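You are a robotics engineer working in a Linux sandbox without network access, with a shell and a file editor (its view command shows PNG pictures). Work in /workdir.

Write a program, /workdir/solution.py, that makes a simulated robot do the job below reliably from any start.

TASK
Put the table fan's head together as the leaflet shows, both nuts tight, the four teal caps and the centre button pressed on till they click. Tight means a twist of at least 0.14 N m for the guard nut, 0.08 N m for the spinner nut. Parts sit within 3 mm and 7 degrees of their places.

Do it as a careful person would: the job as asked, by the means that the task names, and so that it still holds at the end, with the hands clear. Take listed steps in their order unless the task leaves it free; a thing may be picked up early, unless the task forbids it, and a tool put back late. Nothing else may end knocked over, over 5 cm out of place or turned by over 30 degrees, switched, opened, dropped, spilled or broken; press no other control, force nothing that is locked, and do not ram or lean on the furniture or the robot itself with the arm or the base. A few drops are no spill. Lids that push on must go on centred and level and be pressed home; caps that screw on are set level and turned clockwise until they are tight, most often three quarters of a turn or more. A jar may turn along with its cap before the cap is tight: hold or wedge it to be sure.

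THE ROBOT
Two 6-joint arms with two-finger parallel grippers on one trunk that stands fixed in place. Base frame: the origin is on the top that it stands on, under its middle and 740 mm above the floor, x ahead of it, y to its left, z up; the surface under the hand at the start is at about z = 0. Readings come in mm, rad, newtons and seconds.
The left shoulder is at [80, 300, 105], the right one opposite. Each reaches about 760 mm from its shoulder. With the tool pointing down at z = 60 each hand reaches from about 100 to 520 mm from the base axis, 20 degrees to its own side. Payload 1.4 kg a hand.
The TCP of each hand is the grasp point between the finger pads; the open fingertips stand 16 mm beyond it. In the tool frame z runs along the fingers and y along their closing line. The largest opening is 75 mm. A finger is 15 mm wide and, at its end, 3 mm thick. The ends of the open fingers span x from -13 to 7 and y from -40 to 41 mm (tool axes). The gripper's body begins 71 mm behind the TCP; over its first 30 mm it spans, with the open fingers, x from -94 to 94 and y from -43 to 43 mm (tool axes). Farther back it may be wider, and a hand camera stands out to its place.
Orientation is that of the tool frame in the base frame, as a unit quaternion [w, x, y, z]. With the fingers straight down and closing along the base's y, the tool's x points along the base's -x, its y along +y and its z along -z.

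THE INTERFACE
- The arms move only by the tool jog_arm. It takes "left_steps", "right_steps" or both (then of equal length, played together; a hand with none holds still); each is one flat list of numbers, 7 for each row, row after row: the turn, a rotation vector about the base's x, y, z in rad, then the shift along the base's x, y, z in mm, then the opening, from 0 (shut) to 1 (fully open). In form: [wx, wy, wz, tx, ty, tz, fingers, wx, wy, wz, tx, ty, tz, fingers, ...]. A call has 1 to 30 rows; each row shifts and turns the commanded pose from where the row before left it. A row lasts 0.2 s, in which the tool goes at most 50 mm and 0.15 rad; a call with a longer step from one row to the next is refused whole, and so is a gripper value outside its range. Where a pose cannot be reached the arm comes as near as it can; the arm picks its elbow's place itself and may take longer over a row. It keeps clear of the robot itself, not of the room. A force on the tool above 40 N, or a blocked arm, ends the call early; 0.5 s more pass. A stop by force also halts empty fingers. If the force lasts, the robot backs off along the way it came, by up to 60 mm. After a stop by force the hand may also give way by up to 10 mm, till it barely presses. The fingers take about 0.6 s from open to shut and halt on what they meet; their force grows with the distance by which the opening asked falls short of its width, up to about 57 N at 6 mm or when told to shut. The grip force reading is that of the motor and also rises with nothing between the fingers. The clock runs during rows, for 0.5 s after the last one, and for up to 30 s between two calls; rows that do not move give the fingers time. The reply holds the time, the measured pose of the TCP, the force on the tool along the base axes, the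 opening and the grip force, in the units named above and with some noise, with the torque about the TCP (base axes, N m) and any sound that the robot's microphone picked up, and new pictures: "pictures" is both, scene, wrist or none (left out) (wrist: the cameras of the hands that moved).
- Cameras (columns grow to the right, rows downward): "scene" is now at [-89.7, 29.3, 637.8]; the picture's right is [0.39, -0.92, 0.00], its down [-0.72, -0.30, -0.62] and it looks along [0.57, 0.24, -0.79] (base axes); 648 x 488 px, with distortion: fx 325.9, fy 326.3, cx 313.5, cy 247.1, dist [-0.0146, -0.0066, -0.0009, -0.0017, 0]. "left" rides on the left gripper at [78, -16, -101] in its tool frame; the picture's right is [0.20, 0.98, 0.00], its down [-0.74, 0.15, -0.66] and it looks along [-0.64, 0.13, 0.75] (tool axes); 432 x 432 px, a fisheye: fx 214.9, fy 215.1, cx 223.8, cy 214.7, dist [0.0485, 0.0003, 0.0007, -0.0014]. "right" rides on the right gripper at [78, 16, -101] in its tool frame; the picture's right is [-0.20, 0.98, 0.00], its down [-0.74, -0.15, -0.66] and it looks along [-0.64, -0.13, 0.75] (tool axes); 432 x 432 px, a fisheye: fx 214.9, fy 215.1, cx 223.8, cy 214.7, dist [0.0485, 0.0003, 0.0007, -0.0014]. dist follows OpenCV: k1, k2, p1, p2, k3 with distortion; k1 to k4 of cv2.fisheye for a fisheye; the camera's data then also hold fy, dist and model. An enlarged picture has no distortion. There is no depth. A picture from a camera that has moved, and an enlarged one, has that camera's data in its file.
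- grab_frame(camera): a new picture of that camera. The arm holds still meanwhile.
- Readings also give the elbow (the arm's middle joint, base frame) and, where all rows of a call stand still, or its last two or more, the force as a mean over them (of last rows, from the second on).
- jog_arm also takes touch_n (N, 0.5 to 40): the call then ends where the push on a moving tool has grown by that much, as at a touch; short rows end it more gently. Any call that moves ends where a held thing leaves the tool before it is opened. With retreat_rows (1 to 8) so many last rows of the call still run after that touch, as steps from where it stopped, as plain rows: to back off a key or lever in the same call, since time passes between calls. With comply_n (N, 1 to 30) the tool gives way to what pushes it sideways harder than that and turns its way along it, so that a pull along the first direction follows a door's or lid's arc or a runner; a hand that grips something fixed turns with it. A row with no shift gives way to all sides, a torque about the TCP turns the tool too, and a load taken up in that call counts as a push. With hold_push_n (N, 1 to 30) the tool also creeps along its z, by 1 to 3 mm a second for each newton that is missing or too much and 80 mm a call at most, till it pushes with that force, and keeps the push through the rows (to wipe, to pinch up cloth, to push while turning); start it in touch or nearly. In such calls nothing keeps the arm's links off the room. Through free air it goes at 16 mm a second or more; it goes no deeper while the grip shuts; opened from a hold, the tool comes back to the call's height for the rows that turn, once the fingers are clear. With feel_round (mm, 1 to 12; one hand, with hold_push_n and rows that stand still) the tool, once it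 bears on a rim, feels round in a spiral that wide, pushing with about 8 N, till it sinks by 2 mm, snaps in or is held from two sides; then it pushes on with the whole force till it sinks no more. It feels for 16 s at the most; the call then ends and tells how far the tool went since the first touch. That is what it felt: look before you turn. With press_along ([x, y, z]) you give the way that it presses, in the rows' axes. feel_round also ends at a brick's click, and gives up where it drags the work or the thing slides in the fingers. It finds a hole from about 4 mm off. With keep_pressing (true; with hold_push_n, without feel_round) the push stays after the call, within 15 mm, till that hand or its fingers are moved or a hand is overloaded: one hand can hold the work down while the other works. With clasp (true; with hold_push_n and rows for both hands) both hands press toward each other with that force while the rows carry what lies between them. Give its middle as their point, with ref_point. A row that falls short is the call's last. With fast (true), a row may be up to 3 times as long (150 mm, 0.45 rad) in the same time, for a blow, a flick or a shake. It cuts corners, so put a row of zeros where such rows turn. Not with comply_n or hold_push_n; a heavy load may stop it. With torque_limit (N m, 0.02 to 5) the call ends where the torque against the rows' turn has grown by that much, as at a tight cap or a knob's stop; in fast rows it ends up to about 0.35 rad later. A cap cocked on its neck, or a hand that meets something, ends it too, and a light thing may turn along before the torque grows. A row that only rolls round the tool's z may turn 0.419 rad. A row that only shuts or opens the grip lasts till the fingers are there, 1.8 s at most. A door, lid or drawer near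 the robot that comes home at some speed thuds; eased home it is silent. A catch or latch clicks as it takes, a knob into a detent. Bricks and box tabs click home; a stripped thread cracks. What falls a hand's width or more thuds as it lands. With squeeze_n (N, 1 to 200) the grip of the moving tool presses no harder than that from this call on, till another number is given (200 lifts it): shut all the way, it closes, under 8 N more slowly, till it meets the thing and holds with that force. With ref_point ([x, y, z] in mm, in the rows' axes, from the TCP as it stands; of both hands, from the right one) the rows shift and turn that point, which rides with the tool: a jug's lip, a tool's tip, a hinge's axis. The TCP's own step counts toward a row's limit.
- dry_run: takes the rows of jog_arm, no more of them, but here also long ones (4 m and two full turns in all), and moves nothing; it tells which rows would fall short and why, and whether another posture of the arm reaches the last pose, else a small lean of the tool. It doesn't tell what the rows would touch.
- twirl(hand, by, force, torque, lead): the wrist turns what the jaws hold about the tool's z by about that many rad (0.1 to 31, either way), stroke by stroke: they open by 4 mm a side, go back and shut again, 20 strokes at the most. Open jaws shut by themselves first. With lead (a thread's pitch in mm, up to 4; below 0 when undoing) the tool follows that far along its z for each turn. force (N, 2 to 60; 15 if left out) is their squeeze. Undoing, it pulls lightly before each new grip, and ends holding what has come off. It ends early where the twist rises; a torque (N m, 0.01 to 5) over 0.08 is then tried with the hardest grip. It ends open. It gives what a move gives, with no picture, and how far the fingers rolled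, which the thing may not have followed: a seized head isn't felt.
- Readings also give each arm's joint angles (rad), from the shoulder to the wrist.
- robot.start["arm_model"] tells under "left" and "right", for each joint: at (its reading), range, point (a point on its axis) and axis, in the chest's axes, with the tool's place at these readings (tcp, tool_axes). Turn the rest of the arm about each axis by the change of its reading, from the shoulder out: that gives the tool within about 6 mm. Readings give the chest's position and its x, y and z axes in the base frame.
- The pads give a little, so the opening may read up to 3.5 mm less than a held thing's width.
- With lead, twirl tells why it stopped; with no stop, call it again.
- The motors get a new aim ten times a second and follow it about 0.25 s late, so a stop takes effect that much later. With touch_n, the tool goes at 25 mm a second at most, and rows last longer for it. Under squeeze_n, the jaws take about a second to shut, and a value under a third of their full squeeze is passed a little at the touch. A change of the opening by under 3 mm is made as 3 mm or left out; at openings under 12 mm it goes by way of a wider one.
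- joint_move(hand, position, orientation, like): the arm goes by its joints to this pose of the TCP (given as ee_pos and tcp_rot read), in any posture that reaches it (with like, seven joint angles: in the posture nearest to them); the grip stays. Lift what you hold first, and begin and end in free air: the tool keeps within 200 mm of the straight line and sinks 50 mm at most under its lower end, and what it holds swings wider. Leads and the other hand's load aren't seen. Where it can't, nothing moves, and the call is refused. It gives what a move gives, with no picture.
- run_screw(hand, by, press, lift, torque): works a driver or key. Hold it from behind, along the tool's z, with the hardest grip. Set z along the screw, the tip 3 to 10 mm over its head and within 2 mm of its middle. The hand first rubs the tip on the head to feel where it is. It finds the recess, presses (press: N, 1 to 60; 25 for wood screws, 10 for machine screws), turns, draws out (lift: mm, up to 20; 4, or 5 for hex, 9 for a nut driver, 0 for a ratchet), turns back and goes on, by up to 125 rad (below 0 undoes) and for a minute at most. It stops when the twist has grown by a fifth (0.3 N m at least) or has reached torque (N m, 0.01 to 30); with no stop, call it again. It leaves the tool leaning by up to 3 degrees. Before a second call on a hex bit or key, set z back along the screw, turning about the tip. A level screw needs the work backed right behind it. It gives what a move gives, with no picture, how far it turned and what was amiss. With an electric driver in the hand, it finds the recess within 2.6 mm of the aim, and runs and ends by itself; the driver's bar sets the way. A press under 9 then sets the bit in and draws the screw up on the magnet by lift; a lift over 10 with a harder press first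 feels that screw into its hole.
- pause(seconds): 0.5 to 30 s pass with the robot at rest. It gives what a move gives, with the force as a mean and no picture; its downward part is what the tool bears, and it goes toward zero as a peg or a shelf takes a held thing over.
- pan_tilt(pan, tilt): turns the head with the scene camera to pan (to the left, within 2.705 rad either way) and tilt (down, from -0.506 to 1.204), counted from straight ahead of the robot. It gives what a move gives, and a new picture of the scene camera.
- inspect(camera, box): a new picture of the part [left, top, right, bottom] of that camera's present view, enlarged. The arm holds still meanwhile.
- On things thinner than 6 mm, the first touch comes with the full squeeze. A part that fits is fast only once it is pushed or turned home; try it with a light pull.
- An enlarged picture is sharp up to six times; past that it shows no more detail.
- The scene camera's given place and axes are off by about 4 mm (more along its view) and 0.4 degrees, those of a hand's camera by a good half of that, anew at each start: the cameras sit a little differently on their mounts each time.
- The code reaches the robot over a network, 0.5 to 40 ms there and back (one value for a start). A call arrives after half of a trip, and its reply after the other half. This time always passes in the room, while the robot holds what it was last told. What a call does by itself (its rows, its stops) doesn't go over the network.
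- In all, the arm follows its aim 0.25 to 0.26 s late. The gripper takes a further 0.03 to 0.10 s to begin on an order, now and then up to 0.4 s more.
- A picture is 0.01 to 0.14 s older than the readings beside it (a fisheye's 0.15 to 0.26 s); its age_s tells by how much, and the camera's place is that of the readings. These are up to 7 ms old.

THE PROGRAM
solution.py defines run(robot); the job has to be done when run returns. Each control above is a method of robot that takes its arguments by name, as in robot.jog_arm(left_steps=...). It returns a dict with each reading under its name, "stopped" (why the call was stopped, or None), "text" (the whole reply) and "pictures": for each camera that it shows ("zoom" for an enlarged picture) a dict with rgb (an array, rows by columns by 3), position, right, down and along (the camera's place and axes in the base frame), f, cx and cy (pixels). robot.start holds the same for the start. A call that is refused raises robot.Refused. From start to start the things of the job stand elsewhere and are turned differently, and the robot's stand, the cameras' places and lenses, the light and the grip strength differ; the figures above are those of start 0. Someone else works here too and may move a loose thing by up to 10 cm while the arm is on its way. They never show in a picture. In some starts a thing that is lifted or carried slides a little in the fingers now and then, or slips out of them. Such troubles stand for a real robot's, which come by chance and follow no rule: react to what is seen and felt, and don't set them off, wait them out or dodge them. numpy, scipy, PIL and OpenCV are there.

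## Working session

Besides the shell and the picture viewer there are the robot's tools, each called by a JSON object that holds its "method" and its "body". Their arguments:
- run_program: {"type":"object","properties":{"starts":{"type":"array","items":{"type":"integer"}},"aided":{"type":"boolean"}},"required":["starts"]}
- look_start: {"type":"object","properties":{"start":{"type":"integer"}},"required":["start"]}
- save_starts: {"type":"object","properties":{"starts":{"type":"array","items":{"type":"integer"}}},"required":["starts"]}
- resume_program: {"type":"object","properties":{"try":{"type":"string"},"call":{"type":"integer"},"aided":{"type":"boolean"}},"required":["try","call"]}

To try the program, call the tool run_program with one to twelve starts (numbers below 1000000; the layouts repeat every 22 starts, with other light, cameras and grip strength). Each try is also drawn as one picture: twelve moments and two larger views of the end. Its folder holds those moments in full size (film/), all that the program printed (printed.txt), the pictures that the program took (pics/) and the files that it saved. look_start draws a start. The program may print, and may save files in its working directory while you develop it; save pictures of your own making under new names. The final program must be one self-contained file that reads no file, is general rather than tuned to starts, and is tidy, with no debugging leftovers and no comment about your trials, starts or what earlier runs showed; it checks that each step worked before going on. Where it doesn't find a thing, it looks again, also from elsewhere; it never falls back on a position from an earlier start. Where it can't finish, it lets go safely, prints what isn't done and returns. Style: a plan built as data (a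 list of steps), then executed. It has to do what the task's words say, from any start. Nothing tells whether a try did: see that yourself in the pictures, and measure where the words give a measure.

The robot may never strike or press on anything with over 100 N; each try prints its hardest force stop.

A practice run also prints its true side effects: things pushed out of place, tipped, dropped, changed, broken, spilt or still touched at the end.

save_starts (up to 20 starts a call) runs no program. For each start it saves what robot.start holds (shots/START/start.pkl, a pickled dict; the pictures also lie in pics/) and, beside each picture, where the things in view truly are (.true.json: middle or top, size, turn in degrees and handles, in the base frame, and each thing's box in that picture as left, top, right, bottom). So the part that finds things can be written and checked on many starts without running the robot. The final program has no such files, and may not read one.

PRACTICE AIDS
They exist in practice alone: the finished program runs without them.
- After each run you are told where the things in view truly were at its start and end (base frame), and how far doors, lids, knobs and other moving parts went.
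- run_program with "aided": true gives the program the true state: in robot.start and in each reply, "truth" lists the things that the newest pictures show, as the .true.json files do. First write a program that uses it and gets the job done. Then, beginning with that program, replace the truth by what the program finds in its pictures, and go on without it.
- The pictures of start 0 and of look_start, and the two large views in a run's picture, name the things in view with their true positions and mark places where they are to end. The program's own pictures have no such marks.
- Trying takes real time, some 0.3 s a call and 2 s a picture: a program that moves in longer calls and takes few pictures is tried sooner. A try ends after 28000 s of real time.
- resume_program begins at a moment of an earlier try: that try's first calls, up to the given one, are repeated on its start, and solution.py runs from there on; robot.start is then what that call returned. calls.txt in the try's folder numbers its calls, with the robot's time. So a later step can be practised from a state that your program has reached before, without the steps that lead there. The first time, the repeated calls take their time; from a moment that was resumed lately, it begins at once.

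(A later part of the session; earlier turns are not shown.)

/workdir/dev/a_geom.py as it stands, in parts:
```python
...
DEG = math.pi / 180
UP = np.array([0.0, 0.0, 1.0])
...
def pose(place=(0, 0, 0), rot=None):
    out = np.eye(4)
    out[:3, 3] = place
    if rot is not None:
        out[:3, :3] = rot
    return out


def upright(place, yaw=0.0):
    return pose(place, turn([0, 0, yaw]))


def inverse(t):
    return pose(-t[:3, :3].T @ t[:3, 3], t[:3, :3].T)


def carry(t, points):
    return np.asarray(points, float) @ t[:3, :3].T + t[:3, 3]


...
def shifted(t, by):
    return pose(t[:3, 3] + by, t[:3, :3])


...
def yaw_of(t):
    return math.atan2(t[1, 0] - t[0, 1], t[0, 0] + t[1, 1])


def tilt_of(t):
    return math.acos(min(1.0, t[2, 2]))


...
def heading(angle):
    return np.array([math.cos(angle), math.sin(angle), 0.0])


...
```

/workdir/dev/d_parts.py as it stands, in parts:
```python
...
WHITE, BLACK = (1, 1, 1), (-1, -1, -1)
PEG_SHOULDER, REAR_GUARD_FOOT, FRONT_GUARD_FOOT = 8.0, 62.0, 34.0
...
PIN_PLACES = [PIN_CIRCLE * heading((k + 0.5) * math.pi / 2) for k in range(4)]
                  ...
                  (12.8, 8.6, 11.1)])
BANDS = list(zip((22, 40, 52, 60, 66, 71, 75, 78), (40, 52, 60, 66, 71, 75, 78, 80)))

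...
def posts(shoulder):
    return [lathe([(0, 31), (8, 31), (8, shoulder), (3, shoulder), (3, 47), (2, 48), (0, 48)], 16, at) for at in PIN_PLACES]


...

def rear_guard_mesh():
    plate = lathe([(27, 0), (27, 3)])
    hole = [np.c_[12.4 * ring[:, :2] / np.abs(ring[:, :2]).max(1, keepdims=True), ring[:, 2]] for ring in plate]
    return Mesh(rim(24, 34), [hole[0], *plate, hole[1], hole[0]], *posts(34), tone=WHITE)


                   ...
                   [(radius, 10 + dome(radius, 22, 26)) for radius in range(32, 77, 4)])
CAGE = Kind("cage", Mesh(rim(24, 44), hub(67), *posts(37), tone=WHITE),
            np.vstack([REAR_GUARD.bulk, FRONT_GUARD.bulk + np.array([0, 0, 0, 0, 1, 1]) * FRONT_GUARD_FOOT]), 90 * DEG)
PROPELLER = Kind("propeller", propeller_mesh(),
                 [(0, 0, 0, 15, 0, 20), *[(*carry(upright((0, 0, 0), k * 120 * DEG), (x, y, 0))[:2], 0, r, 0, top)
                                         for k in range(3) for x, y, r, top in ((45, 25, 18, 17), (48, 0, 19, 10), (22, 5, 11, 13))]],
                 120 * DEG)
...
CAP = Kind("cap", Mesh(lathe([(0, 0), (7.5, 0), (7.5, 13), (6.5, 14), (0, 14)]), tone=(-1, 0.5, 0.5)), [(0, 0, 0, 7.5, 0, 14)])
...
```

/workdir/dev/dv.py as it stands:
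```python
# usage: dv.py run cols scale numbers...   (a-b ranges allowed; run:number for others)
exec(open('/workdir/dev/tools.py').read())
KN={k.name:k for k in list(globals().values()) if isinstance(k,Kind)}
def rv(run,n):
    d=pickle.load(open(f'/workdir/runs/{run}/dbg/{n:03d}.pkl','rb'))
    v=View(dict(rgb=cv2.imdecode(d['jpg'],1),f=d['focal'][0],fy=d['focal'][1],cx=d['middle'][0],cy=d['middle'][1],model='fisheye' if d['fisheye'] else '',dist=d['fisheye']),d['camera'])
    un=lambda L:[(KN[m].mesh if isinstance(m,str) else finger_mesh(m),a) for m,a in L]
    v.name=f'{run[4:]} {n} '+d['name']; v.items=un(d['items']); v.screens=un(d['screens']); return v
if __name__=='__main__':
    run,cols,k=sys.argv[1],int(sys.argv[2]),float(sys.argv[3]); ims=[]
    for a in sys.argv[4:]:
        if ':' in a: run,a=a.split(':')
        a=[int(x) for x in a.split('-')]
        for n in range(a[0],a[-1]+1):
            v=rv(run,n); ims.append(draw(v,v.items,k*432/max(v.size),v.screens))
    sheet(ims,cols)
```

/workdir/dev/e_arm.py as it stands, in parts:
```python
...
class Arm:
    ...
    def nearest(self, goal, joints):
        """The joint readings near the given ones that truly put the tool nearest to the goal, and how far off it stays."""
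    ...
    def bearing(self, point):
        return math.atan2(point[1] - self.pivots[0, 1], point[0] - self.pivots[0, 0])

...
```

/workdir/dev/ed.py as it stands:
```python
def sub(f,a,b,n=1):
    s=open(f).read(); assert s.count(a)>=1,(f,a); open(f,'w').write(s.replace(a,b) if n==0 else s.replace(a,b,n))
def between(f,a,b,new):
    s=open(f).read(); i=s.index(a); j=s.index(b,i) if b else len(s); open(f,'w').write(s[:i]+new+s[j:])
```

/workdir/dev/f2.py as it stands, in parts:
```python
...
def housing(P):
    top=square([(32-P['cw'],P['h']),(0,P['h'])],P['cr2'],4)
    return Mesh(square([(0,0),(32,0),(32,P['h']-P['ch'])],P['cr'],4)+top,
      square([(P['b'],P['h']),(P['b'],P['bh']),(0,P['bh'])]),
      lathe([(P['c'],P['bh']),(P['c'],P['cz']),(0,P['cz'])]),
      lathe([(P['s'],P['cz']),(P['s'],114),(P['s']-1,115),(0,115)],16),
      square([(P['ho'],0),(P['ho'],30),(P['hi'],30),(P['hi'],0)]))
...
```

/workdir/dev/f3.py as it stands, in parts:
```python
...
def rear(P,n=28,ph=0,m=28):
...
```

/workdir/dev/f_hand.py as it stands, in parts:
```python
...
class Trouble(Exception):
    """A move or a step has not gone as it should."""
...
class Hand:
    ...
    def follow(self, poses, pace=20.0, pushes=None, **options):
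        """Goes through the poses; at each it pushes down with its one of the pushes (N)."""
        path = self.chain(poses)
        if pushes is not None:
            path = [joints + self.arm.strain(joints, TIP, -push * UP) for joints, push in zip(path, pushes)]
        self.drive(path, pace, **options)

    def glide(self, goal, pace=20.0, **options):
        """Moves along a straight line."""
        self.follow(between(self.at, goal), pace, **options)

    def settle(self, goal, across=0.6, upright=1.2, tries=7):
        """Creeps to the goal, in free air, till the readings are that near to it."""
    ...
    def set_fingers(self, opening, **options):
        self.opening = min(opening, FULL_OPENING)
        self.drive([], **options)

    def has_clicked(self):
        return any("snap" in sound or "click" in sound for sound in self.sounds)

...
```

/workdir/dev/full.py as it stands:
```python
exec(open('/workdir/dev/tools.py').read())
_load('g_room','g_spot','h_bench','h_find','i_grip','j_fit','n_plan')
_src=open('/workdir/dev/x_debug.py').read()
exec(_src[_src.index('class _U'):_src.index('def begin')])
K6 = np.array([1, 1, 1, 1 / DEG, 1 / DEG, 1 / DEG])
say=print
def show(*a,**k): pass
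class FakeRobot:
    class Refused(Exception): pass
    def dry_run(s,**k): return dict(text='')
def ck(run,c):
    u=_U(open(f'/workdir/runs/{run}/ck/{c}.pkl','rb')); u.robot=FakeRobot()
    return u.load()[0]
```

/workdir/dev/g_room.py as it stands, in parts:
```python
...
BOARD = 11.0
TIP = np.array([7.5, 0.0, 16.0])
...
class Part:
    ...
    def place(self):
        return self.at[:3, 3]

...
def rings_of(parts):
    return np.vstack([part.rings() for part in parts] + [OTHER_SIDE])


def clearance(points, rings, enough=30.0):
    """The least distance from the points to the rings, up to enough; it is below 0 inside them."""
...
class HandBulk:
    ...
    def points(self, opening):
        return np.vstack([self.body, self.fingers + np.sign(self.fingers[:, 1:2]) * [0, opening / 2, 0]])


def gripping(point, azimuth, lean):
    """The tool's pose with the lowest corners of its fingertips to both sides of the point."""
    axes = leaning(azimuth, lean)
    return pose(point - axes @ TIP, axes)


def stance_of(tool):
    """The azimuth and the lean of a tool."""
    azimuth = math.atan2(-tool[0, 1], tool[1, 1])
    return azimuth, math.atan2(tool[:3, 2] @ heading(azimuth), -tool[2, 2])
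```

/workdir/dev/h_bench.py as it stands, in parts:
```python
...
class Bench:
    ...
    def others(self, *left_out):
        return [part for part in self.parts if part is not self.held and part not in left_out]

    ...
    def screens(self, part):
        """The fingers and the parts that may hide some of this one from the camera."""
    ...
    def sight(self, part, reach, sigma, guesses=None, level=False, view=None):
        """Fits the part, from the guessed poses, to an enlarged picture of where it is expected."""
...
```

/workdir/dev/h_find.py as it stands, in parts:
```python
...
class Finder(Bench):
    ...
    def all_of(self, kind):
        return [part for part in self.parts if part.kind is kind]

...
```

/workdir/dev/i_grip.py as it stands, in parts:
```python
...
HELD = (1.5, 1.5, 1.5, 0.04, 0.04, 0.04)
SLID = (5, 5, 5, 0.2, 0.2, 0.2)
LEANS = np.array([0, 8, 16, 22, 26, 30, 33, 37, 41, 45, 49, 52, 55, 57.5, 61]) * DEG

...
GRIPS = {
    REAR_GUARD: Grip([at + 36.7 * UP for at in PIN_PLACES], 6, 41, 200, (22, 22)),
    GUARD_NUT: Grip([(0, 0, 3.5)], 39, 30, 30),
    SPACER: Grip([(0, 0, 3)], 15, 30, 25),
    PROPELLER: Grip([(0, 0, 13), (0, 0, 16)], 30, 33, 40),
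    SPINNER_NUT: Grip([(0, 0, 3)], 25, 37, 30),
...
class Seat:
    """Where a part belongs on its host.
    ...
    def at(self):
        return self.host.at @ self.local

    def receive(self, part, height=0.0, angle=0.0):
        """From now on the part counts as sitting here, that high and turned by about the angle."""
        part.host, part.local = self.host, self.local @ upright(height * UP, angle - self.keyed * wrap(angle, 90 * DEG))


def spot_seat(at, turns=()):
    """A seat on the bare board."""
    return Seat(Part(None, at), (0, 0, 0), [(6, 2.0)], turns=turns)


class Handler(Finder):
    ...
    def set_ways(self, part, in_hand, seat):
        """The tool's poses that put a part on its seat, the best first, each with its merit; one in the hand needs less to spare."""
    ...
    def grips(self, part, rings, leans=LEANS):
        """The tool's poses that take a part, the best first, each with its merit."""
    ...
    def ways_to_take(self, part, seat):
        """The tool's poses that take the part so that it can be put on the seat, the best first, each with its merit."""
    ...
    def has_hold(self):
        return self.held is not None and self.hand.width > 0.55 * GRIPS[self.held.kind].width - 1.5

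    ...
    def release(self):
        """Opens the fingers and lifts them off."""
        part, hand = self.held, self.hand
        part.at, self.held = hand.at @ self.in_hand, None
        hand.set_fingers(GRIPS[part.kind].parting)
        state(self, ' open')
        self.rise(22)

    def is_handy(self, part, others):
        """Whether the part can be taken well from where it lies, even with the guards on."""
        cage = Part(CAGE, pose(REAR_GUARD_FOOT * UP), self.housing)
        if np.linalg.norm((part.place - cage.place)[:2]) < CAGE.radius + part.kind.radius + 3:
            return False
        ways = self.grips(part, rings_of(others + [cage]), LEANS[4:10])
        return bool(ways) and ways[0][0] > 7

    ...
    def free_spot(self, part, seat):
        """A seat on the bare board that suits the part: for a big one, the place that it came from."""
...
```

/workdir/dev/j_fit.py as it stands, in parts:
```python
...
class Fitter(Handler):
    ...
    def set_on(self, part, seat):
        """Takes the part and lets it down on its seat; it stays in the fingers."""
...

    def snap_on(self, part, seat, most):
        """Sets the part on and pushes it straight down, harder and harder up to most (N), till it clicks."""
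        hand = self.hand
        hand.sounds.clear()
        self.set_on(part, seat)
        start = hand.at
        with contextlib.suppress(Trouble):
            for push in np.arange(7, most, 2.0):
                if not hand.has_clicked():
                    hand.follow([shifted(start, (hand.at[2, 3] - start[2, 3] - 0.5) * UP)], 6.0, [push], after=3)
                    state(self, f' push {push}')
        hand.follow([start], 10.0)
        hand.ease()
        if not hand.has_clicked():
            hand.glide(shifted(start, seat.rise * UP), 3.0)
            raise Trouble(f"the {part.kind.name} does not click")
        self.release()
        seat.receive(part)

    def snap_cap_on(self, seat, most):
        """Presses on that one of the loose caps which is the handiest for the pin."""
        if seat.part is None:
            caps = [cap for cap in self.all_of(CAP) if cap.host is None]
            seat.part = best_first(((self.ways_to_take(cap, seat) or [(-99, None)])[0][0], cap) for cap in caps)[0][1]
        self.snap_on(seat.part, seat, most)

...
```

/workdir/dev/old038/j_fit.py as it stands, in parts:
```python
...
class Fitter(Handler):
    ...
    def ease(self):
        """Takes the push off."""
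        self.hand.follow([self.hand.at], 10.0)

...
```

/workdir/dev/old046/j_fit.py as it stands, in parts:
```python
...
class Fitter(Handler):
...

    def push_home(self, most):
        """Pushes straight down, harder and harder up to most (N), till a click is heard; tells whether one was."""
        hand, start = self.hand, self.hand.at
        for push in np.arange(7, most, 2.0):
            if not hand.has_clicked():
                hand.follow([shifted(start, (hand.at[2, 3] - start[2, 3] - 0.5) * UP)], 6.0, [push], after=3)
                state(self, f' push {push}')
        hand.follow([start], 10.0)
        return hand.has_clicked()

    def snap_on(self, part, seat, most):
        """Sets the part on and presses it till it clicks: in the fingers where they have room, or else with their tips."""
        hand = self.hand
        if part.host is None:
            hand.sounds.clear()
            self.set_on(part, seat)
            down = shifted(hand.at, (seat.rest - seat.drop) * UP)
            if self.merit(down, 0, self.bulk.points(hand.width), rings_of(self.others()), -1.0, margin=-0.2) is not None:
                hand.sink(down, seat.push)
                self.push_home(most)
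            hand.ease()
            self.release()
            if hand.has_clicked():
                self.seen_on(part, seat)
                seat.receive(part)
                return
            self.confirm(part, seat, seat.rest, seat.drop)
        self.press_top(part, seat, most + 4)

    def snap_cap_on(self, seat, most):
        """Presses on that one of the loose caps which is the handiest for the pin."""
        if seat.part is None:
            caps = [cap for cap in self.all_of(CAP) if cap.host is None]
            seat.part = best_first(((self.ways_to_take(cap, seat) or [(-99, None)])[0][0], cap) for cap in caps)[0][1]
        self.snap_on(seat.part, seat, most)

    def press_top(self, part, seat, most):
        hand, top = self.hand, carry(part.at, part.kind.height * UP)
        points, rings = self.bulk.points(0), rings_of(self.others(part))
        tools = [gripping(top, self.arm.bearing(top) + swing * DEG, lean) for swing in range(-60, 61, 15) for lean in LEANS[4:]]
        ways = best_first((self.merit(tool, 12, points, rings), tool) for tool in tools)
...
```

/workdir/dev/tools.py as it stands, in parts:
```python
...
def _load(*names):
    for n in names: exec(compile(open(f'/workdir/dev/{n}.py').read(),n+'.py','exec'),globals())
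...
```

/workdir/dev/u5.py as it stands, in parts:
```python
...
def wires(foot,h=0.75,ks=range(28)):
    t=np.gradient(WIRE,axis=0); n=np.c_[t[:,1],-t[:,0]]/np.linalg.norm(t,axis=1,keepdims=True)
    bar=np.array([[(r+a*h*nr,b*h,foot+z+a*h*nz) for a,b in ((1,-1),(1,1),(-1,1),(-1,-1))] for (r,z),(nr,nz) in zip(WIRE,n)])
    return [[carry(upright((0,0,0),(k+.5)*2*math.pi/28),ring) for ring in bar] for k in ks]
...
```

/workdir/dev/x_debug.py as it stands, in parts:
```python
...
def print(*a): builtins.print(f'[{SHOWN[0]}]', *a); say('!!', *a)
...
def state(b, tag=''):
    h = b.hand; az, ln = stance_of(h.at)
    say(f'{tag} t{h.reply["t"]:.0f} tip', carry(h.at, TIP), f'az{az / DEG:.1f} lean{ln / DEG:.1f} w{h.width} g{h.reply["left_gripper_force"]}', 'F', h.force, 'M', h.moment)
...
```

```bash
cd /workdir/runs; grep -E '!!|aside|way |lying' 047_start28/log.txt | cut -c1-150 | tail -22; python - <<'E'
import glob,json
for f in sorted(glob.glob('/workdir/shots/*/pics/*scene*.true.json'),key=lambda f:int(f.split('/')[3])):
    T=json.load(open(f))
    d={t['name']:t for t in (T if isinstance(T,list) else T['things'])}
    if f.split('/')[3]=='0': print(list(d), d[list(d)[0]])
    p=[t for n,t in d.items() if 'prop' in n or 'blade' in n]
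    print(f.split('/')[3],[ (t.get('middle'),t.get('turn')) for t in p])
E
```

```text
[54] way rear guard merit 30.9 [-12.96 57.50] elbow 0.89 z 36.7
[56]  lying rear guard 0.69 389 [792.96 84.34 9.36] [4.60 1.76 -1.00 0.02 0.26 0.17]
[58]  lying rear guard 0.63 500 [791.03 84.87 9.30] [-1.93 0.52 -0.05 0.11 0.36 0.04]
[85]   feel [1.59 0.79 3.13] aside [2.20 0.00] drift [0.00 0.00] yaw 0.4 [-1.20 -0.10 0.00]
[85]   feel [-1.20 0.80 3.37] aside [-2.17 1.03] drift [-0.48 -0.24] yaw 2.3 [0.40 -0.40 -1.00]
[85]   feel [0.77 0.35 0.62] aside [1.65 -2.01] drift [-0.12 -0.48] yaw -0.7 [1.00 -0.40 0.00]
[85]   feel [0.20 0.82 0.47] aside [-0.68 2.72] drift [-0.35 -0.58] yaw -1.1 [1.40 -0.30 -0.30]
[89] way guard nut merit 34.0 [-4.61 33.00] elbow 1.94 z 3.5
[91]  lying guard nut 0.71 365 [482.60 266.49 10.72] [0.07 0.56 -1.11 0.00 -0.22 0.28]
[93]  lying guard nut 0.56 474 [483.37 267.21 10.95] [0.78 0.72 0.22 0.09 -0.74 -0.12]
[118] way spacer merit 35.5 [-4.58 30.00] elbow 1.49 z 3.0
[119]  lying spacer 0.97 191 [551.46 260.50 18.77] [3.63 -0.45 -0.81 -0.12 -0.10 -0.74]
[120]  lying spacer 0.95 215 [551.81 259.39 18.52] [0.35 -1.10 -0.25 0.01 -0.12 -1.37]
[129] way propeller merit 18.0 [-2.79 55.00] elbow 0.58 z 13.0
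[131]  lying propeller 0.81 260 [761.25 267.43 9.73] [6.18 1.26 -2.09 0.06 0.31 0.04]
[131] !! put the propeller on: no room on the board for the propeller
[131] !! put the propeller on: no room on the board for the propeller
[131] !! put the propeller on: no room on the board for the propeller
[131] !! put the propeller on: no room on the board for the propeller
[131] !! put the propeller on: no room on the board for the propeller
[131] !! put the propeller on: no room on the board for the propeller
[132] !! Not done: put the propeller on; start the spinner nut; tighten the spinner nut; put the front guard on; press cap 1 on; press cap 2 on; press
['rear guard', 'shaft spacer', 'fan propeller', 'front guard', 'guard nut', 'spinner nut', 'guard cap', 'centre button', 'fan job board', 'fan head leaflet', 'fan housing'] {'name': 'rear guard', 'centre': [775.0, 83.0, 35.0], 'size': [164.0, 164.0, 48.0], 'yaw': -180.0, 'tilt': 0, 'foot_top_z': [11.0, 59.0], 'box': [381, 135, 438, 178]}
0 [(None, None)]
1 [(None, None)]
2 [(None, None)]
3 [(None, None)]
4 [(None, None)]
5 [(None, None)]
6 [(None, None)]
7 [(None, None)]
8 [(None, None)]
9 [(None, None)]
10 [(None, None)]
11 [(None, None)]
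12 [(None, None)]
13 [(None, None)]
14 [(None, None)]
15 [(None, None)]
16 [(None, None)]
17 [(None, None)]
18 [(None, None)]
19 [(None, None)]
```

```bash
cd /workdir/dev; grep '== put the prop' ../runs/047_start28/log.txt; python - <<'E'
import glob,json
for f in sorted(glob.glob('/workdir/shots/*/pics/*scene*.true.json'),key=lambda f:int(f.split('/')[3])):
    T=json.load(open(f))
    T=T if isinstance(T,list) else T['things']
    print(f.split('/')[3],[ (t['name'][:9],t['centre'][:2],t['yaw']) for t in T if t['name'] in ('fan propeller','rear guard','fan housing')])
E
cat > u6.py <<'E'
exec(open('full.py').read())
c=[int(l.split('call ')[1].split()[0]) for l in open('/workdir/runs/047_start28/log.txt') if '== put the prop' in l][1]
b=ck('047_start28',c); p=b.all_of(PROPELLER)[0]; print(p.place,yaw_of(p.at)/DEG,b.arm.pivots[0],b.housing.place,[(q.kind.name,q.place[:2].round()) for q in b.parts])
rings=rings_of(b.others(p)); pts=b.bulk.points(44); own=p.rings()
for z in (10,13,16,18):
 for lean in (52,55,57.5,59,61,63):
    row=[]
    for sw in (-15,0,15):
        pt=carry(p.at,(0,0,z)); tool=gripping(pt,b.arm.bearing(pt)+sw*DEG,lean*DEG)
        j,off=b.arm.nearest(tool,b.arm.home); j2,off2=b.arm.nearest(shifted(tool,8*UP),b.arm.home)
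        there=carry(tool,pts); low=there[np.linalg.norm(there-pt,axis=1)>60,2].min()-BOARD
        row.append(f'off {off:4.1f} {off2:4.1f} el {j[2]:.2f} low {low:4.1f} clr {clearance(there,rings):4.1f} own {clearance(there,own[1:]):4.1f}')
    print(z,lean,' | '.join(row))
E
python u6.py
```

```text
[129] == put the propeller on call 374 t521 wall844 cpu45
[131] == put the propeller on call 379 t527 wall853 cpu49
[131] == put the propeller on call 383 t533 wall857 cpu51
[131] == put the propeller on call 388 t540 wall865 cpu53
[131] == put the propeller on call 392 t546 wall871 cpu54
[131] == put the propeller on call 397 t553 wall878 cpu56
0 [('rear guar', [775.0, 83.0], -180.0), ('fan prope', [642.0, 231.0], 180.0), ('fan housi', [510.0, 100.0], 180.0)]
1 [('rear guar', [775.0, 83.0], 180.0), ('fan prope', [642.0, 231.0], 180.0), ('fan housi', [510.0, 100.0], 180.0)]
2 [('rear guar', [775.0, 83.0], 180.0), ('fan prope', [641.0, 278.0], 159.0), ('fan housi', [510.0, 100.0], 180.0)]
3 [('rear guar', [775.0, 83.0], -180.0), ('fan prope', [705.0, 248.0], 97.0), ('fan housi', [510.0, 100.0], -180.0)]
4 [('rear guar', [775.0, 83.0], 180.0), ('fan prope', [701.0, 275.0], 123.0), ('fan housi', [510.0, 100.0], -180.0)]
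5 [('rear guar', [712.0, 89.0], 179.0), ('fan prope', [695.0, 271.0], -173.0), ('fan housi', [510.0, 100.0], -180.0)]
6 [('rear guar', [775.0, 83.0], 180.0), ('fan prope', [749.0, 266.0], 60.0), ('fan housi', [510.0, 100.0], -180.0)]
7 [('rear guar', [719.0, 65.0], 177.0), ('fan prope', [706.0, 267.0], 98.0), ('fan housi', [510.0, 100.0], -180.0)]
8 [('rear guar', [677.0, 70.0], 79.0), ('fan prope', [638.0, 264.0], -109.0), ('fan housi', [510.0, 100.0], -180.0)]
9 [('rear guar', [775.0, 83.0], -180.0), ('fan prope', [698.0, 261.0], -177.0), ('fan housi', [510.0, 100.0], -180.0)]
10 [('rear guar', [775.0, 83.0], -180.0), ('fan prope', [642.0, 231.0], 180.0), ('fan housi', [510.0, 100.0], 180.0)]
11 [('rear guar', [775.0, 83.0], 180.0), ('fan prope', [648.0, 269.0], -46.0), ('fan housi', [510.0, 100.0], -180.0)]
12 [('rear guar', [775.0, 83.0], 180.0), ('fan prope', [645.0, 258.0], 86.0), ('fan housi', [510.0, 100.0], -180.0)]
13 [('rear guar', [775.0, 83.0], -180.0), ('fan prope', [690.0, 264.0], 69.0), ('fan housi', [510.0, 100.0], -180.0)]
14 [('rear guar', [775.0, 83.0], 180.0), ('fan prope', [642.0, 231.0], 180.0), ('fan housi', [510.0, 100.0], 180.0)]
15 [('rear guar', [775.0, 83.0], 180.0), ('fan prope', [663.0, 278.0], 108.0), ('fan housi', [510.0, 100.0], -180.0)]
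16 [('rear guar', [775.0, 83.0], -180.0), ('fan prope', [642.0, 231.0], 180.0), ('fan housi', [510.0, 100.0], 180.0)]
17 [('rear guar', [775.0, 83.0], -180.0), ('fan prope', [642.0, 231.0], 180.0), ('fan housi', [510.0, 100.0], 180.0)]
18 [('rear guar', [676.0, 76.0], -177.0), ('fan prope', [693.0, 269.0], -89.0), ('fan housi', [510.0, 100.0], -180.0)]
19 [('rear guar', [775.0, 83.0], 180.0), ('fan prope', [651.0, 251.0], -86.0), ('fan housi', [510.0, 100.0], -180.0)]
[761.25 267.43   9.73] -60.010874963828 [ 60.  300.   64.1] [524.11 100.36  11.  ] [('housing', array([524., 100.])), ('rear guard', array([524., 100.])), ('propeller', array([761., 267.])), ('guard nut', array([524., 100.])), ('spacer', array([524., 100.])), ('spinner nut', array([377., 194.])), ('cap', array([320., 152.])), ('cap', array([369., 124.])), ('cap', array([352., 265.])), ('cap', array([309., 255.])), ('front guard', array([183., 122.])), ('button', array([244., 237.])), ('ring stand', array([269., 240.])), ('peg', array([552., 259.]))]
10 52 off 227.7 226.5 el 0.30 low 12.1 clr 30.0 own -2.4 | off 34.0 228.9 el 0.30 low 12.1 clr 30.0 own -2.4 | off 227.7 226.5 el 0.30 low 12.1 clr 30.0 own -0.1
10 55 off  6.1 10.4 el 0.30 low  3.8 clr 30.0 own -2.4 | off  0.0  1.7 el 0.41 low  3.8 clr 30.0 own -2.4 | off  5.7  9.9 el 0.30 low  3.8 clr 30.0 own -0.0
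10 57.5 off  0.0  0.0 el 0.53 low -3.1 clr 30.0 own -2.5 | off  0.0  0.0 el 0.68 low -3.1 clr 30.0 own -2.5 | off  0.0  0.0 el 0.54 low -3.1 clr 30.0 own -0.0
10 59 off  0.0  0.0 el 0.66 low -7.2 clr 30.0 own -2.5 | off  0.0  0.0 el 0.77 low -7.2 clr 30.0 own -2.5 | off  0.0  0.0 el 0.66 low -7.2 clr 30.0 own -0.0
10 61 off  0.0  0.0 el 0.78 low -12.7 clr 30.0 own -2.5 | off  0.0  0.0 el 0.88 low -12.7 clr 30.0 own -2.5 | off  0.0  0.0 el 0.78 low -12.7 clr 30.0 own  0.0
10 63 off  0.0  0.0 el 0.88 low -18.2 clr 30.0 own -2.5 | off  0.0  0.0 el 0.96 low -18.2 clr 30.0 own -2.5 | off  0.0  0.0 el 0.88 low -18.2 clr 30.0 own  0.0
13 52 off 227.3 226.1 el 0.30 low 15.1 clr 30.0 own  0.6 | off 34.1 229.8 el 0.30 low 15.1 clr 30.0 own  0.6 | off 227.2 226.0 el 0.30 low 15.1 clr 30.0 own  0.6
13 55 off  7.6 12.3 el 0.30 low  6.8 clr 30.0 own  0.6 | off  0.0 103.4 el 0.37 low  6.8 clr 30.0 own  0.6 | off  7.2 11.8 el 0.30 low  6.8 clr 30.0 own  0.7
13 57.5 off  0.0  0.0 el 0.51 low -0.1 clr 30.0 own  0.5 | off  0.0  0.0 el 0.67 low -0.1 clr 30.0 own  0.5 | off  0.0  0.0 el 0.52 low -0.1 clr 30.0 own  0.7
13 59 off  0.0  0.0 el 0.65 low -4.2 clr 30.0 own  0.5 | off  0.0  0.0 el 0.76 low -4.2 clr 30.0 own  0.5 | off  0.0  0.0 el 0.65 low -4.2 clr 30.0 own  0.7
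13 61 off  0.0  0.0 el 0.77 low -9.7 clr 30.0 own  0.5 | off  0.0  0.0 el 0.87 low -9.7 clr 30.0 own  0.5 | off  0.0  0.0 el 0.77 low -9.7 clr 30.0 own  0.7
13 63 off  0.0  0.0 el 0.87 low -15.2 clr 30.0 own  0.5 | off  0.0  0.0 el 0.95 low -15.2 clr 30.0 own  0.5 | off  0.0  0.0 el 0.87 low -15.2 clr 30.0 own  0.7
16 52 off 226.8 225.7 el 0.30 low 18.1 clr 30.0 own  3.6 | off 228.4 229.2 el 0.30 low 18.1 clr 30.0 own  3.6 | off 226.8 225.6 el 0.30 low 18.1 clr 30.0 own  3.6
16 55 off  9.2 14.4 el 0.30 low  9.8 clr 30.0 own  3.6 | off  6.5 59.3 el 0.30 low  9.8 clr 30.0 own  3.6 | off  8.8 13.9 el 0.30 low  9.8 clr 30.0 own  3.7
16 57.5 off  0.0  0.0 el 0.49 low  2.9 clr 30.0 own  3.5 | off  0.0  0.0 el 0.65 low  2.9 clr 30.0 own  3.5 | off  0.0  0.0 el 0.50 low  2.9 clr 30.0 own  3.7
16 59 off  0.0  0.0 el 0.63 low -1.2 clr 30.0 own  3.5 | off  0.0  0.0 el 0.75 low -1.2 clr 30.0 own  3.5 | off  0.0  0.0 el 0.64 low -1.2 clr 30.0 own  3.7
16 61 off  0.0  0.0 el 0.76 low -6.7 clr 30.0 own  3.5 | off  0.0  0.0 el 0.86 low -6.7 clr 30.0 own  3.5 | off  0.0  0.0 el 0.77 low -6.7 clr 30.0 own  3.7
16 63 off  0.0  0.0 el 0.86 low -12.2 clr 30.0 own  3.5 | off  0.0  0.0 el 0.95 low -12.2 clr 30.0 own  3.5 | off  0.0  0.0 el 0.86 low -12.2 clr 30.0 own  3.7
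18 52 off 226.5 225.4 el 0.30 low 20.1 clr 30.0 own  5.6 | off 228.9 228.9 el 0.30 low 20.1 clr 30.0 own  5.6 | off 226.5 225.4 el 0.30 low 20.1 clr 30.0 own  5.6
18 55 off 10.4 15.9 el 0.30 low 11.8 clr 30.0 own  5.6 | off  1.7 230.2 el 0.30 low 11.8 clr 30.0 own  5.6 | off  9.9 15.4 el 0.30 low 11.8 clr 30.0 own  5.7
18 57.5 off  0.0  0.0 el 0.47 low  4.9 clr 30.0 own  5.5 | off  0.0  0.0 el 0.65 low  4.9 clr 30.0 own  5.5 | off  0.0  0.0 el 0.48 low  4.9 clr 30.0 own  5.7
18 59 off  0.0  0.0 el 0.63 low  0.8 clr 30.0 own  5.5 | off  0.0  0.0 el 0.75 low  0.8 clr 30.0 own  5.5 | off  0.0  0.0 el 0.63 low  0.8 clr 30.0 own  5.7
18 61 off  0.0  0.0 el 0.76 low -4.7 clr 30.0 own  5.5 | off  0.0  0.0 el 0.85 low -4.7 clr 30.0 own  5.5 | off  0.0  0.0 el 0.76 low -4.7 clr 30.0 own  5.7
18 63 off  0.0  0.0 el 0.86 low -10.2 clr 30.0 own  5.5 | off  0.0  0.0 el 0.94 low -10.2 clr 30.0 own  5.5 | off  0.0  0.0 el 0.86 low -10.2 clr 30.0 own  5.7
```

```bash
cd /workdir/dev; cat > u7.py <<'E'
import sys; A=sys.argv[1:]; sys.argv=['x']; __name__='m'
exec(open('dv.py').read()); _load('g_room')
import glob,re
for f in sorted(glob.glob(f'/workdir/runs/{A[0]}_*/log.txt')):
    run=f.split('/')[-2]; L=open(f).read().split('\n'); step=''
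    for i,l in enumerate(L):
        if '==' in l: step=l.split('== ')[1][:11]
        if step.startswith('press cap') and step[-1] in A[1] and ' push 7.0' in l and ' w0.' not in l:
            n=int(l[1:l.index(']')]); cl=rv(run,n-1)
            if 'cap' not in cl.name: continue
            cap=cl.items[0][1]; tool=cl.screens[0][1]; t=carry(inverse(cap)@tool,TIP); az,ln=stance_of(tool)
            k=i; res='?'
            while ' push ' in L[k] or '>>' in L[k]:
                if ' push ' in L[k]: last=L[k]
                if 'snap' in L[k]: res='snap'
                if 'blocked' in L[k] and res!='snap': res='BLOCK'
                k+=1
            print(run,step[-1],f'grip z {t[2]:.1f} fwd {(carry(tool,TIP)-cap[:3,3])@heading(az):.1f} az {az/DEG:.1f} lean {ln/DEG:.1f} tilt {tilt_of(cap)/DEG:.1f}',res,last.split()[2],last[last.index('M'):])
E
python u7.py '04[67]' 1; python u7.py 047 234 | awk '{print $2,$5,$7,$9,$11,$14,$15,$17,$18}' | sort | paste - - - 
```

```text
046_start15 1 grip z 6.2 fwd -0.6 az 17.3 lean 53.6 tilt 0.4 BLOCK 15.0 M [0.13 0.19 0.01]
047_start13 1 grip z 9.3 fwd -0.1 az 10.4 lean 48.3 tilt 0.8 snap 13.0 M [0.04 -0.12 0.00]
047_start16 1 grip z 7.4 fwd -0.3 az 11.3 lean 48.3 tilt 0.3 BLOCK 13.0 M [0.11 -0.09 0.08]
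047_start16 1 grip z 7.3 fwd 0.1 az 10.6 lean 49.9 tilt 0.9 BLOCK 11.0 M [0.18 -0.02 0.07]
047_start16 1 grip z 6.9 fwd -0.6 az 3.1 lean 47.3 tilt 1.1 BLOCK 11.0 M [0.24 0.09 -0.01]
047_start16 1 grip z 7.0 fwd -0.8 az 11.6 lean 49.1 tilt 0.3 BLOCK 15.0 M [0.16 -0.03 0.07]
047_start16 1 grip z 9.6 fwd 0.0 az 3.4 lean 48.6 tilt 1.0 BLOCK 11.0 M [0.12 0.08 -0.08]
047_start16 1 grip z 9.6 fwd 0.3 az 10.3 lean 52.2 tilt 0.8 BLOCK 13.0 M [0.12 -0.07 0.02]
047_start23 1 grip z 6.6 fwd -2.0 az 10.4 lean 47.6 tilt 0.9 BLOCK 15.0 M [0.15 -0.05 0.11]
047_start23 1 grip z 6.5 fwd -1.9 az 9.5 lean 49.4 tilt 0.4 BLOCK 13.0 M [0.28 0.04 0.11]
047_start26 1 grip z 9.6 fwd 0.3 az 14.6 lean 48.8 tilt 1.1 snap 15.0 M [0.09 -0.10 -0.01]
047_start27 1 grip z 7.8 fwd -0.7 az 18.1 lean 48.1 tilt 0.7 snap 13.0 M [0.06 -0.09 0.03]
047_start29 1 grip z 8.4 fwd 0.2 az 10.0 lean 47.8 tilt 0.8 BLOCK 13.0 M [0.06 -0.10 0.02]
047_start29 1 grip z 8.2 fwd 0.6 az 9.3 lean 47.5 tilt 1.4 BLOCK 13.0 M [0.18 -0.05 0.04]
047_start29 1 grip z 8.4 fwd 1.7 az 17.2 lean 50.2 tilt 0.8 snap 13.0 M [0.08 -0.06 0.01]
047_start31 1 grip z 9.3 fwd 0.6 az 9.9 lean 48.6 tilt 1.2 snap 13.0 M [0.01 -0.12 -0.03]
047_start36 1 grip z 8.6 fwd 0.5 az 4.3 lean 47.5 tilt 1.1 BLOCK 11.0 M [0.12 -0.03 -0.01]
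047_start36 1 grip z 8.6 fwd 0.5 az 11.6 lean 48.6 tilt 0.6 BLOCK 11.0 M [0.07 -0.07 0.01]
047_start36 1 grip z 6.4 fwd -1.0 az 11.5 lean 48.3 tilt 0.7 BLOCK 13.0 M [0.12 -0.01 0.08]
047_start36 1 grip z 6.4 fwd -1.0 az 10.8 lean 48.6 tilt 0.7 BLOCK 11.0 M [0.13 -0.07 0.12]
047_start36 1 grip z 7.6 fwd -1.4 az 11.7 lean 48.0 tilt 0.9 BLOCK 13.0 M [0.11 -0.04 0.06]
047_start36 1 grip z 7.4 fwd -1.1 az 11.5 lean 48.8 tilt 0.8 BLOCK 11.0 M [0.17 -0.04 0.06]
047_start39 1 grip z 9.0 fwd 0.8 az 9.4 lean 48.5 tilt 0.3 snap 15.0 M [0.16 0.02 0.07]
047_start40 1 grip z 7.7 fwd 0.1 az 16.6 lean 48.0 tilt 1.0 snap 13.0 M [0.11 -0.01 -0.01]
2 7.8 -0.7 -22.6 33.8 snap 11.0 [-0.05 -0.01	2 7.9 -1.2 -22.8 33.5 snap 13.0 [-0.06 -0.03	2 8.5 -0.6 -22.8 32.9 snap 13.0 [-0.08 -0.02
2 8.9 -0.4 -22.6 32.8 snap 13.0 [-0.08 -0.04	2 9.4 -0.1 -22.7 31.8 snap 13.0 [-0.06 -0.05	2 9.4 -0.4 -21.6 32.4 snap 11.0 [-0.06 -0.04
2 9.5 0.3 -24.9 33.1 snap 13.0 [-0.02 -0.02	3 11.1 0.9 -89.8 33.9 snap 13.0 [-0.03 -0.03	3 6.8 -0.6 -79.3 31.2 snap 13.0 [-0.02 -0.09
3 8.2 -0.8 -78.9 29.5 snap 13.0 [0.00 -0.01	3 8.3 -0.1 -19.5 32.8 snap 13.0 [0.00 -0.07	3 8.6 0.3 -80.2 32.2 snap 13.0 [-0.02 -0.04
3 8.6 0.5 -80.8 32.9 snap 13.0 [-0.04 -0.03	3 9.8 -0.6 -80.2 33.5 snap 13.0 [-0.01 -0.02	4 6.6 -0.4 -45.3 33.3 snap 13.0 [-0.03 -0.01
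4 6.9 0.6 -42.3 36.3 snap 11.0 [-0.02 -0.05	4 7.0 -1.6 -41.5 31.9 snap 11.0 [-0.06 -0.07	4 8.1 -0.4 -42.7 49.2 snap 11.0 [-0.05 -0.08
4 8.3 -0.2 -42.6 33.0 snap 13.0 [-0.06 -0.02	4 8.9 0.2 -42.8 33.2 snap 11.0 [-0.02 -0.05	4 9.4 0.7 -42.9 32.8 snap 13.0 [-0.04 -0.07
```

```bash
cd /workdir/dev; mkdir -p old047; cp [a-n]_*.py old047/; cat > p1.py <<'E'
exec(open('ed.py').read())
sub('d_parts.py','''BANDS = list(''','''WIRES, WIRE = 28, np.array([(80, 10), (77.8, 18), (73.5, 23.3), (68, 27.2), (56, 31.6), (44, 33.1), (22, 33.8)])
BANDS = list(''')
sub('d_parts.py','''def rear_guard_mesh():''','''def wires(foot, half=0.75):
    """The front guard's wires, as square bars."""
    along = np.gradient(WIRE, axis=0)
    across = half * along[:, ::-1] * [1, -1] / np.linalg.norm(along, axis=1, keepdims=True)
    bar = [[(r + out * dr, side * half, foot + z + out * dz) for out, side in ((1, -1), (1, 1), (-1, 1), (-1, -1))]
           for (r, z), (dr, dz) in zip(WIRE, across)]
    return [[carry(upright((0, 0, 0), (k + 0.5) * 2 * math.pi / WIRES), ring) for ring in bar] for k in range(WIRES)]


def rear_guard_mesh():''')
sub('d_parts.py','''*posts(37), tone=WHITE),''','''*posts(37), *wires(FRONT_GUARD_FOOT), tone=WHITE),''')
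sub('i_grip.py','''41, 45, 49, 52, 55, 57.5, 61])''','''41, 45, 47, 49, 52, 55, 56.3, 57.5, 59, 61])''')
sub('i_grip.py','''[(0, 0, 13), (0, 0, 16)]''','''[(0, 0, 13), (0, 0, 15), (0, 0, 17)]''')
sub('j_fit.py','''    def snap_on(self, part, seat, most):
''','''    def snap_on(self, part, seat, most):
XX''')
s=open('j_fit.py').read()
a=s.index('    def snap_on(self'); b=s.index('    def snap_cap_on')
s=s[:a]+'''    def push_home(self, most):
        """Pushes the held part straight down, harder and harder up to most (N), till it clicks; tells whether it did."""
        hand, start = self.hand, self.hand.at
        with contextlib.suppress(Trouble):
            for push in np.arange(7, most, 2.0):
                if not hand.has_clicked():
                    hand.follow([shifted(start, (hand.at[2, 3] - start[2, 3] - 0.5) * UP)], 6.0, [push], after=3)
                    state(self, f' push {push}')
        hand.follow([start], 10.0)
        hand.ease()
        return hand.has_clicked()

    def grip_anew(self, part, height):
        """Opens the fingers a little round a part that sits on its seat, and takes it again at that height."""
        hand, stance = self.hand, stance_of(self.hand.at)
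        part.at = hand.at @ self.in_hand
        hand.set_fingers(GRIPS[part.kind].width + 3.5)
        for _ in range(2):
            fit, _ = self.sight(part, 3, HELD)
            part.at = fit.at if fit.quality > 0.3 else part.at
            say(' anew', f'{fit.quality:.2f}', carry(inverse(part.at), hand.tip))
            hand.settle(gripping(carry(part.at, height * UP), *stance), 0.8, 0.5)
        hand.set_fingers(0, squeeze_n=40)
        self.in_hand = inverse(hand.at) @ part.at
        state(self, f' anew {carry(inverse(part.at), hand.tip)}')

    def snap_on(self, part, seat, most, higher_grips=()):
        """Sets the part on and pushes it till it clicks; where a finger may bear on the guard first, it is gripped higher."""
        self.hand.sounds.clear()
        self.set_on(part, seat)
        clicked = self.push_home(most)
        for height in higher_grips:
            if not clicked and self.has_hold():
                self.grip_anew(part, height)
                clicked = self.push_home(most)
        if not clicked:
            self.hand.glide(shifted(self.hand.at, seat.rise * UP), 3.0)
            raise Trouble(f"the {part.kind.name} does not click")
        self.release()
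        seat.receive(part)

'''+s[b:]
s=s.replace("self.snap_on(seat.part, seat, most)","self.snap_on(seat.part, seat, most, (11.3, 12.0, 12.5))")
open('j_fit.py','w').write(s)
E
python p1.py; cat > u8.py <<'E'
exec(open('full.py').read())
import time
for run in ('047_start2','047_start23'):
    L=open(f'/workdir/runs/{run}/log.txt').read().split('\n')
    i=[k for k,l in enumerate(L) if 'no room on the board' in l][0]
    c=[int(l.split('call ')[1].split()[0]) for l in L[:i] if '== press' in l][-1]
    b=ck(run,c); cap=b.held; rear=b.all_of(CAGE)[0]
    seat=Seat(rear, PIN_PLACES[3] + 37 * UP, [(11, 0.6)],rest=1.4)
    print(run,cap.place,b.came_from[:3,3],stance_of(inverse(b.in_hand))[1]/DEG,[(q.kind.name,q.place[:2].round()) for q in b.parts if q.host is None])
    def suits(part,spot,seat):
        lying,part.at=part.at,spot.at; w=len(b.ways_to_take(part,seat)); g=len(b.grips(part,rings_of(b.others(part)))); part.at=lying
        print(spot.at[:2,3],len(b.set_ways(part,b.in_hand,spot)),g,w); return False
    b.suits=suits
    suits(cap,spot_seat(pose(np.r_[b.came_from[:2,3],BOARD])),seat)
    try: b.free_spot(cap,seat)
    except Trouble: pass
E
python u8.py | paste - - - - | cut -c1-400
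```

```text
047_start2 [593.46  30.9  119.16] [334.71 197.6   12.47] 51.100273188993924 [('housing', array([521.,  91.])), ('cap', array([489., 267.])), ('cap', array([593.,  31.])), ('cap', array([370., 236.])), ('cap', array([338., 260.])), ('button', array([251., 270.])), ('ring stand', array([270., 238.])), ('peg', array([554., 249.]))]	[334.71 197.6 ] 21 154 55	[624. 210.] 9 36 21	[646. 172.] 6 5 5
[402.  -8.] 14 40 30	[384.  18.] 18 90 40	[370.  60.] 21 125 50	[586. 224.] 13 56 28
[368. 104.] 21 123 49	[458. 232.] 20 118 45	[378. 150.] 21 124 53	[404. 192.] 21 120 53
[518. 238.] 16 89 38	[416. 256.] 21 147 51	[332. 168.] 21 150 51	[574. 274.] 16 92 40
[272. 130.] 21 150 51	[320. 224.] 21 154 55	[366. 284.] 21 152 53	[182.   4.] 21 154 55Traceback (most recent call last):
  File "/workdir/dev/u8.py", line 9, in <module>
    print(run,cap.place,b.came_from[:3,3],stance_of(inverse(b.in_hand))[1]/DEG,[(q.kind.name,q.place[:2].round()) for q in b.parts if q.host is None])
              ^^^^^^^^^
AttributeError: 'NoneType' object has no attribute 'place'
```

```bash
cd /workdir/runs; grep -n -E '^\[30[4-9]\]' 047_start2/log.txt | grep -v feel | cut -c1-170 | head -30; echo; grep -v 'stops so far' 047_start23/log.txt | grep -B14 -A6 -m1 -E 'no room|no way to take' | cut -c1-170
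```

```text
596:[304]  host 0.49 [1.20 0.54 -1.12 0.08 0.38 0.01]
597:[304]  over [0.87 -1.66 10.83] yaw 15.7 t1434 tip [593.71 30.35 127.74] az2.3 lean50.0 w14.0 g24.4 F [-0.90 0.20 1.50] M [0.01 0.03 -0.02]
598:[304] !! press cap 1 on: the cap does not go on
599:[304] == press cap 1 on call 1016 t1440 wall2288 cpu126
600:[304] aside cap [593.46 30.90 119.16] [624.00 210.00 11.00]
601:[304] bring [-46.57 51.10] [-0.01 0.74 1.38 0.38 0.94 -0.66]
602:[305]  held 0.95 [-0.17 -0.11 -0.11 0.03 0.18 0.14] 14.0
603:[305]  put t1454 tip [623.56 210.11 18.43] az-46.8 lean51.0 w14.0 g24.0 F [0.50 0.50 1.40] M [0.00 -0.03 0.01]
604:[305]  open t1455 tip [623.03 210.31 16.17] az-46.8 lean50.6 w20.9 g0.1 F [-1.06 0.21 0.22] M [0.00 0.02 0.00]
605:[306]  lying cap 0.94 189 [623.66 210.16 11.56] [-0.07 -0.27 1.82 -0.07 -0.26 -4.71]
606:[306] !! press cap 1 on: no room on the board for the cap
607:[306] == press cap 1 on call 1029 t1456 wall2347 cpu171
608:[306] !! press cap 1 on: no room on the board for the cap
609:[306] == press cap 1 on call 1034 t1492 wall2403 cpu215
610:[306] !! press cap 1 on: no room on the board for the cap
611:[306] == press cap 1 on call 1039 t1527 wall2460 cpu259
612:[306] !! press cap 1 on: no room on the board for the cap
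613:[306] == take the hand clear call 1044 t1562 wall2517 cpu303
614:[307] !! Not done: press cap 1 on; press cap 2 on; press cap 3 on; press cap 4 on; press the centre button on
615:[307] == end wall2531 cpu303

[205]  push 9.0 t964 tip [568.74 40.53 114.59] az8.9 lean49.4 w13.7 g20.6 F [0.33 -1.17 10.01] M [0.20 0.04 0.07]
[205]  push 11.0 t966 tip [568.40 40.90 112.79] az8.9 lean49.2 w13.7 g20.8 F [0.44 -1.63 11.92] M [0.20 0.01 0.10]
[205]  push 13.0 t968 tip [568.43 40.64 111.33] az8.7 lean49.7 w13.7 g20.8 F [0.38 -1.25 14.13] M [0.28 0.04 0.11]
[205] !! press cap 1 on: the cap does not click
[205] == press cap 1 on call 660 t974 wall1644 cpu83
[205] aside cap [571.73 42.11 116.23] [640.00 154.00 11.00]
[205] bring [-66.63 49.79] [0.09 1.08 0.69 0.84 0.82 -0.85]
[206]  held 0.90 [-0.01 -0.05 -0.06 0.11 -0.41 -0.26] 13.7
[206]  put t991 tip [636.42 155.58 17.96] az-66.2 lean49.7 w13.7 g21.7 F [2.90 0.00 0.90] M [0.04 0.01 0.01]
[206]  open t992 tip [635.24 154.83 12.07] az-66.2 lean49.5 w20.9 g0.1 F [1.73 0.02 0.20] M [0.02 0.02 0.02]
[207]  lying cap 0.91 185 [636.63 151.97 12.84] [-0.83 -1.95 1.42 0.14 -0.32 -2.90]
[207] aside cap [636.63 151.97 12.84] [640.00 154.00 11.00]
[207] way cap merit -18.3 [-74.40 55.00] elbow 0.52 z 9.4
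[208]  lying cap 0.50 138 [642.98 141.52 11.08] [6.34 -10.45 -1.75 0.16 -0.22 -2.83]
[208] !! press cap 1 on: no way to take the cap
[208] == press cap 1 on call 680 t1001 wall1694 cpu90
[208] !! press cap 1 on: no room on the board for the cap
[208] == press cap 1 on call 684 t1006 wall1713 cpu105
[208] !! press cap 1 on: no room on the board for the cap
[208] == press cap 1 on call 689 t1026 wall1742 cpu119
[208] !! press cap 1 on: no room on the board for the cap
```

```bash
cd /workdir/dev; cat > u8.py <<'E'
exec(open('full.py').read())
b=ck('047_start2',1029); rear=b.all_of(CAGE)[0]; cap=min(b.all_of(CAP),key=lambda c:abs(c.place[0]-624))
seat=Seat(rear, PIN_PLACES[3] + 37 * UP, [(11, 0.6)],rest=1.4)
print(seat.at[:3,3],yaw_of(rear.at)/DEG,cap.at)
g=b.grips(cap,rings_of(b.others(cap))); print(len(g),[(round(m),*np.round(np.array(stance_of(t))/DEG)) for m,t in g][:40:4])
print(len(b.ways_to_take(cap,seat)), b.is_handy(cap,b.others(cap)))
for lean in LEANS[8:]:
    ih=inverse(gripping(cap.place+9.4*UP,0,lean))@cap.at
    print(round(lean/DEG),[(round(m),round(stance_of(t)[0]/DEG)) for m,t in b.set_ways(cap,ih,seat)])
E
python u8.py | sed 's/np.float64//g'
```

```text
[590.93  32.01 110.  ] 4.802218713942831 [[  0.84   0.55   0.   623.66]
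 [ -0.55   0.84   0.   210.16]
 [  0.     0.     1.    11.56]
 [  0.     0.     0.     1.  ]]
36 [(17, (-39.0), (33.0)), (15, (-24.0), (37.0)), (14, (-24.0), (41.0)), (13, (-54.0), (47.0)), (11, (-39.0), (30.0)), (8, (-9.0), (30.0)), (7, (-9.0), (41.0)), (5, (-69.0), (45.0)), (-5, (-9.0), (52.0))]
5 True
41 []
45 []
47 [(-11, 3)]
49 []
52 []
55 []
56 []
58 []
59 []
61 []
```

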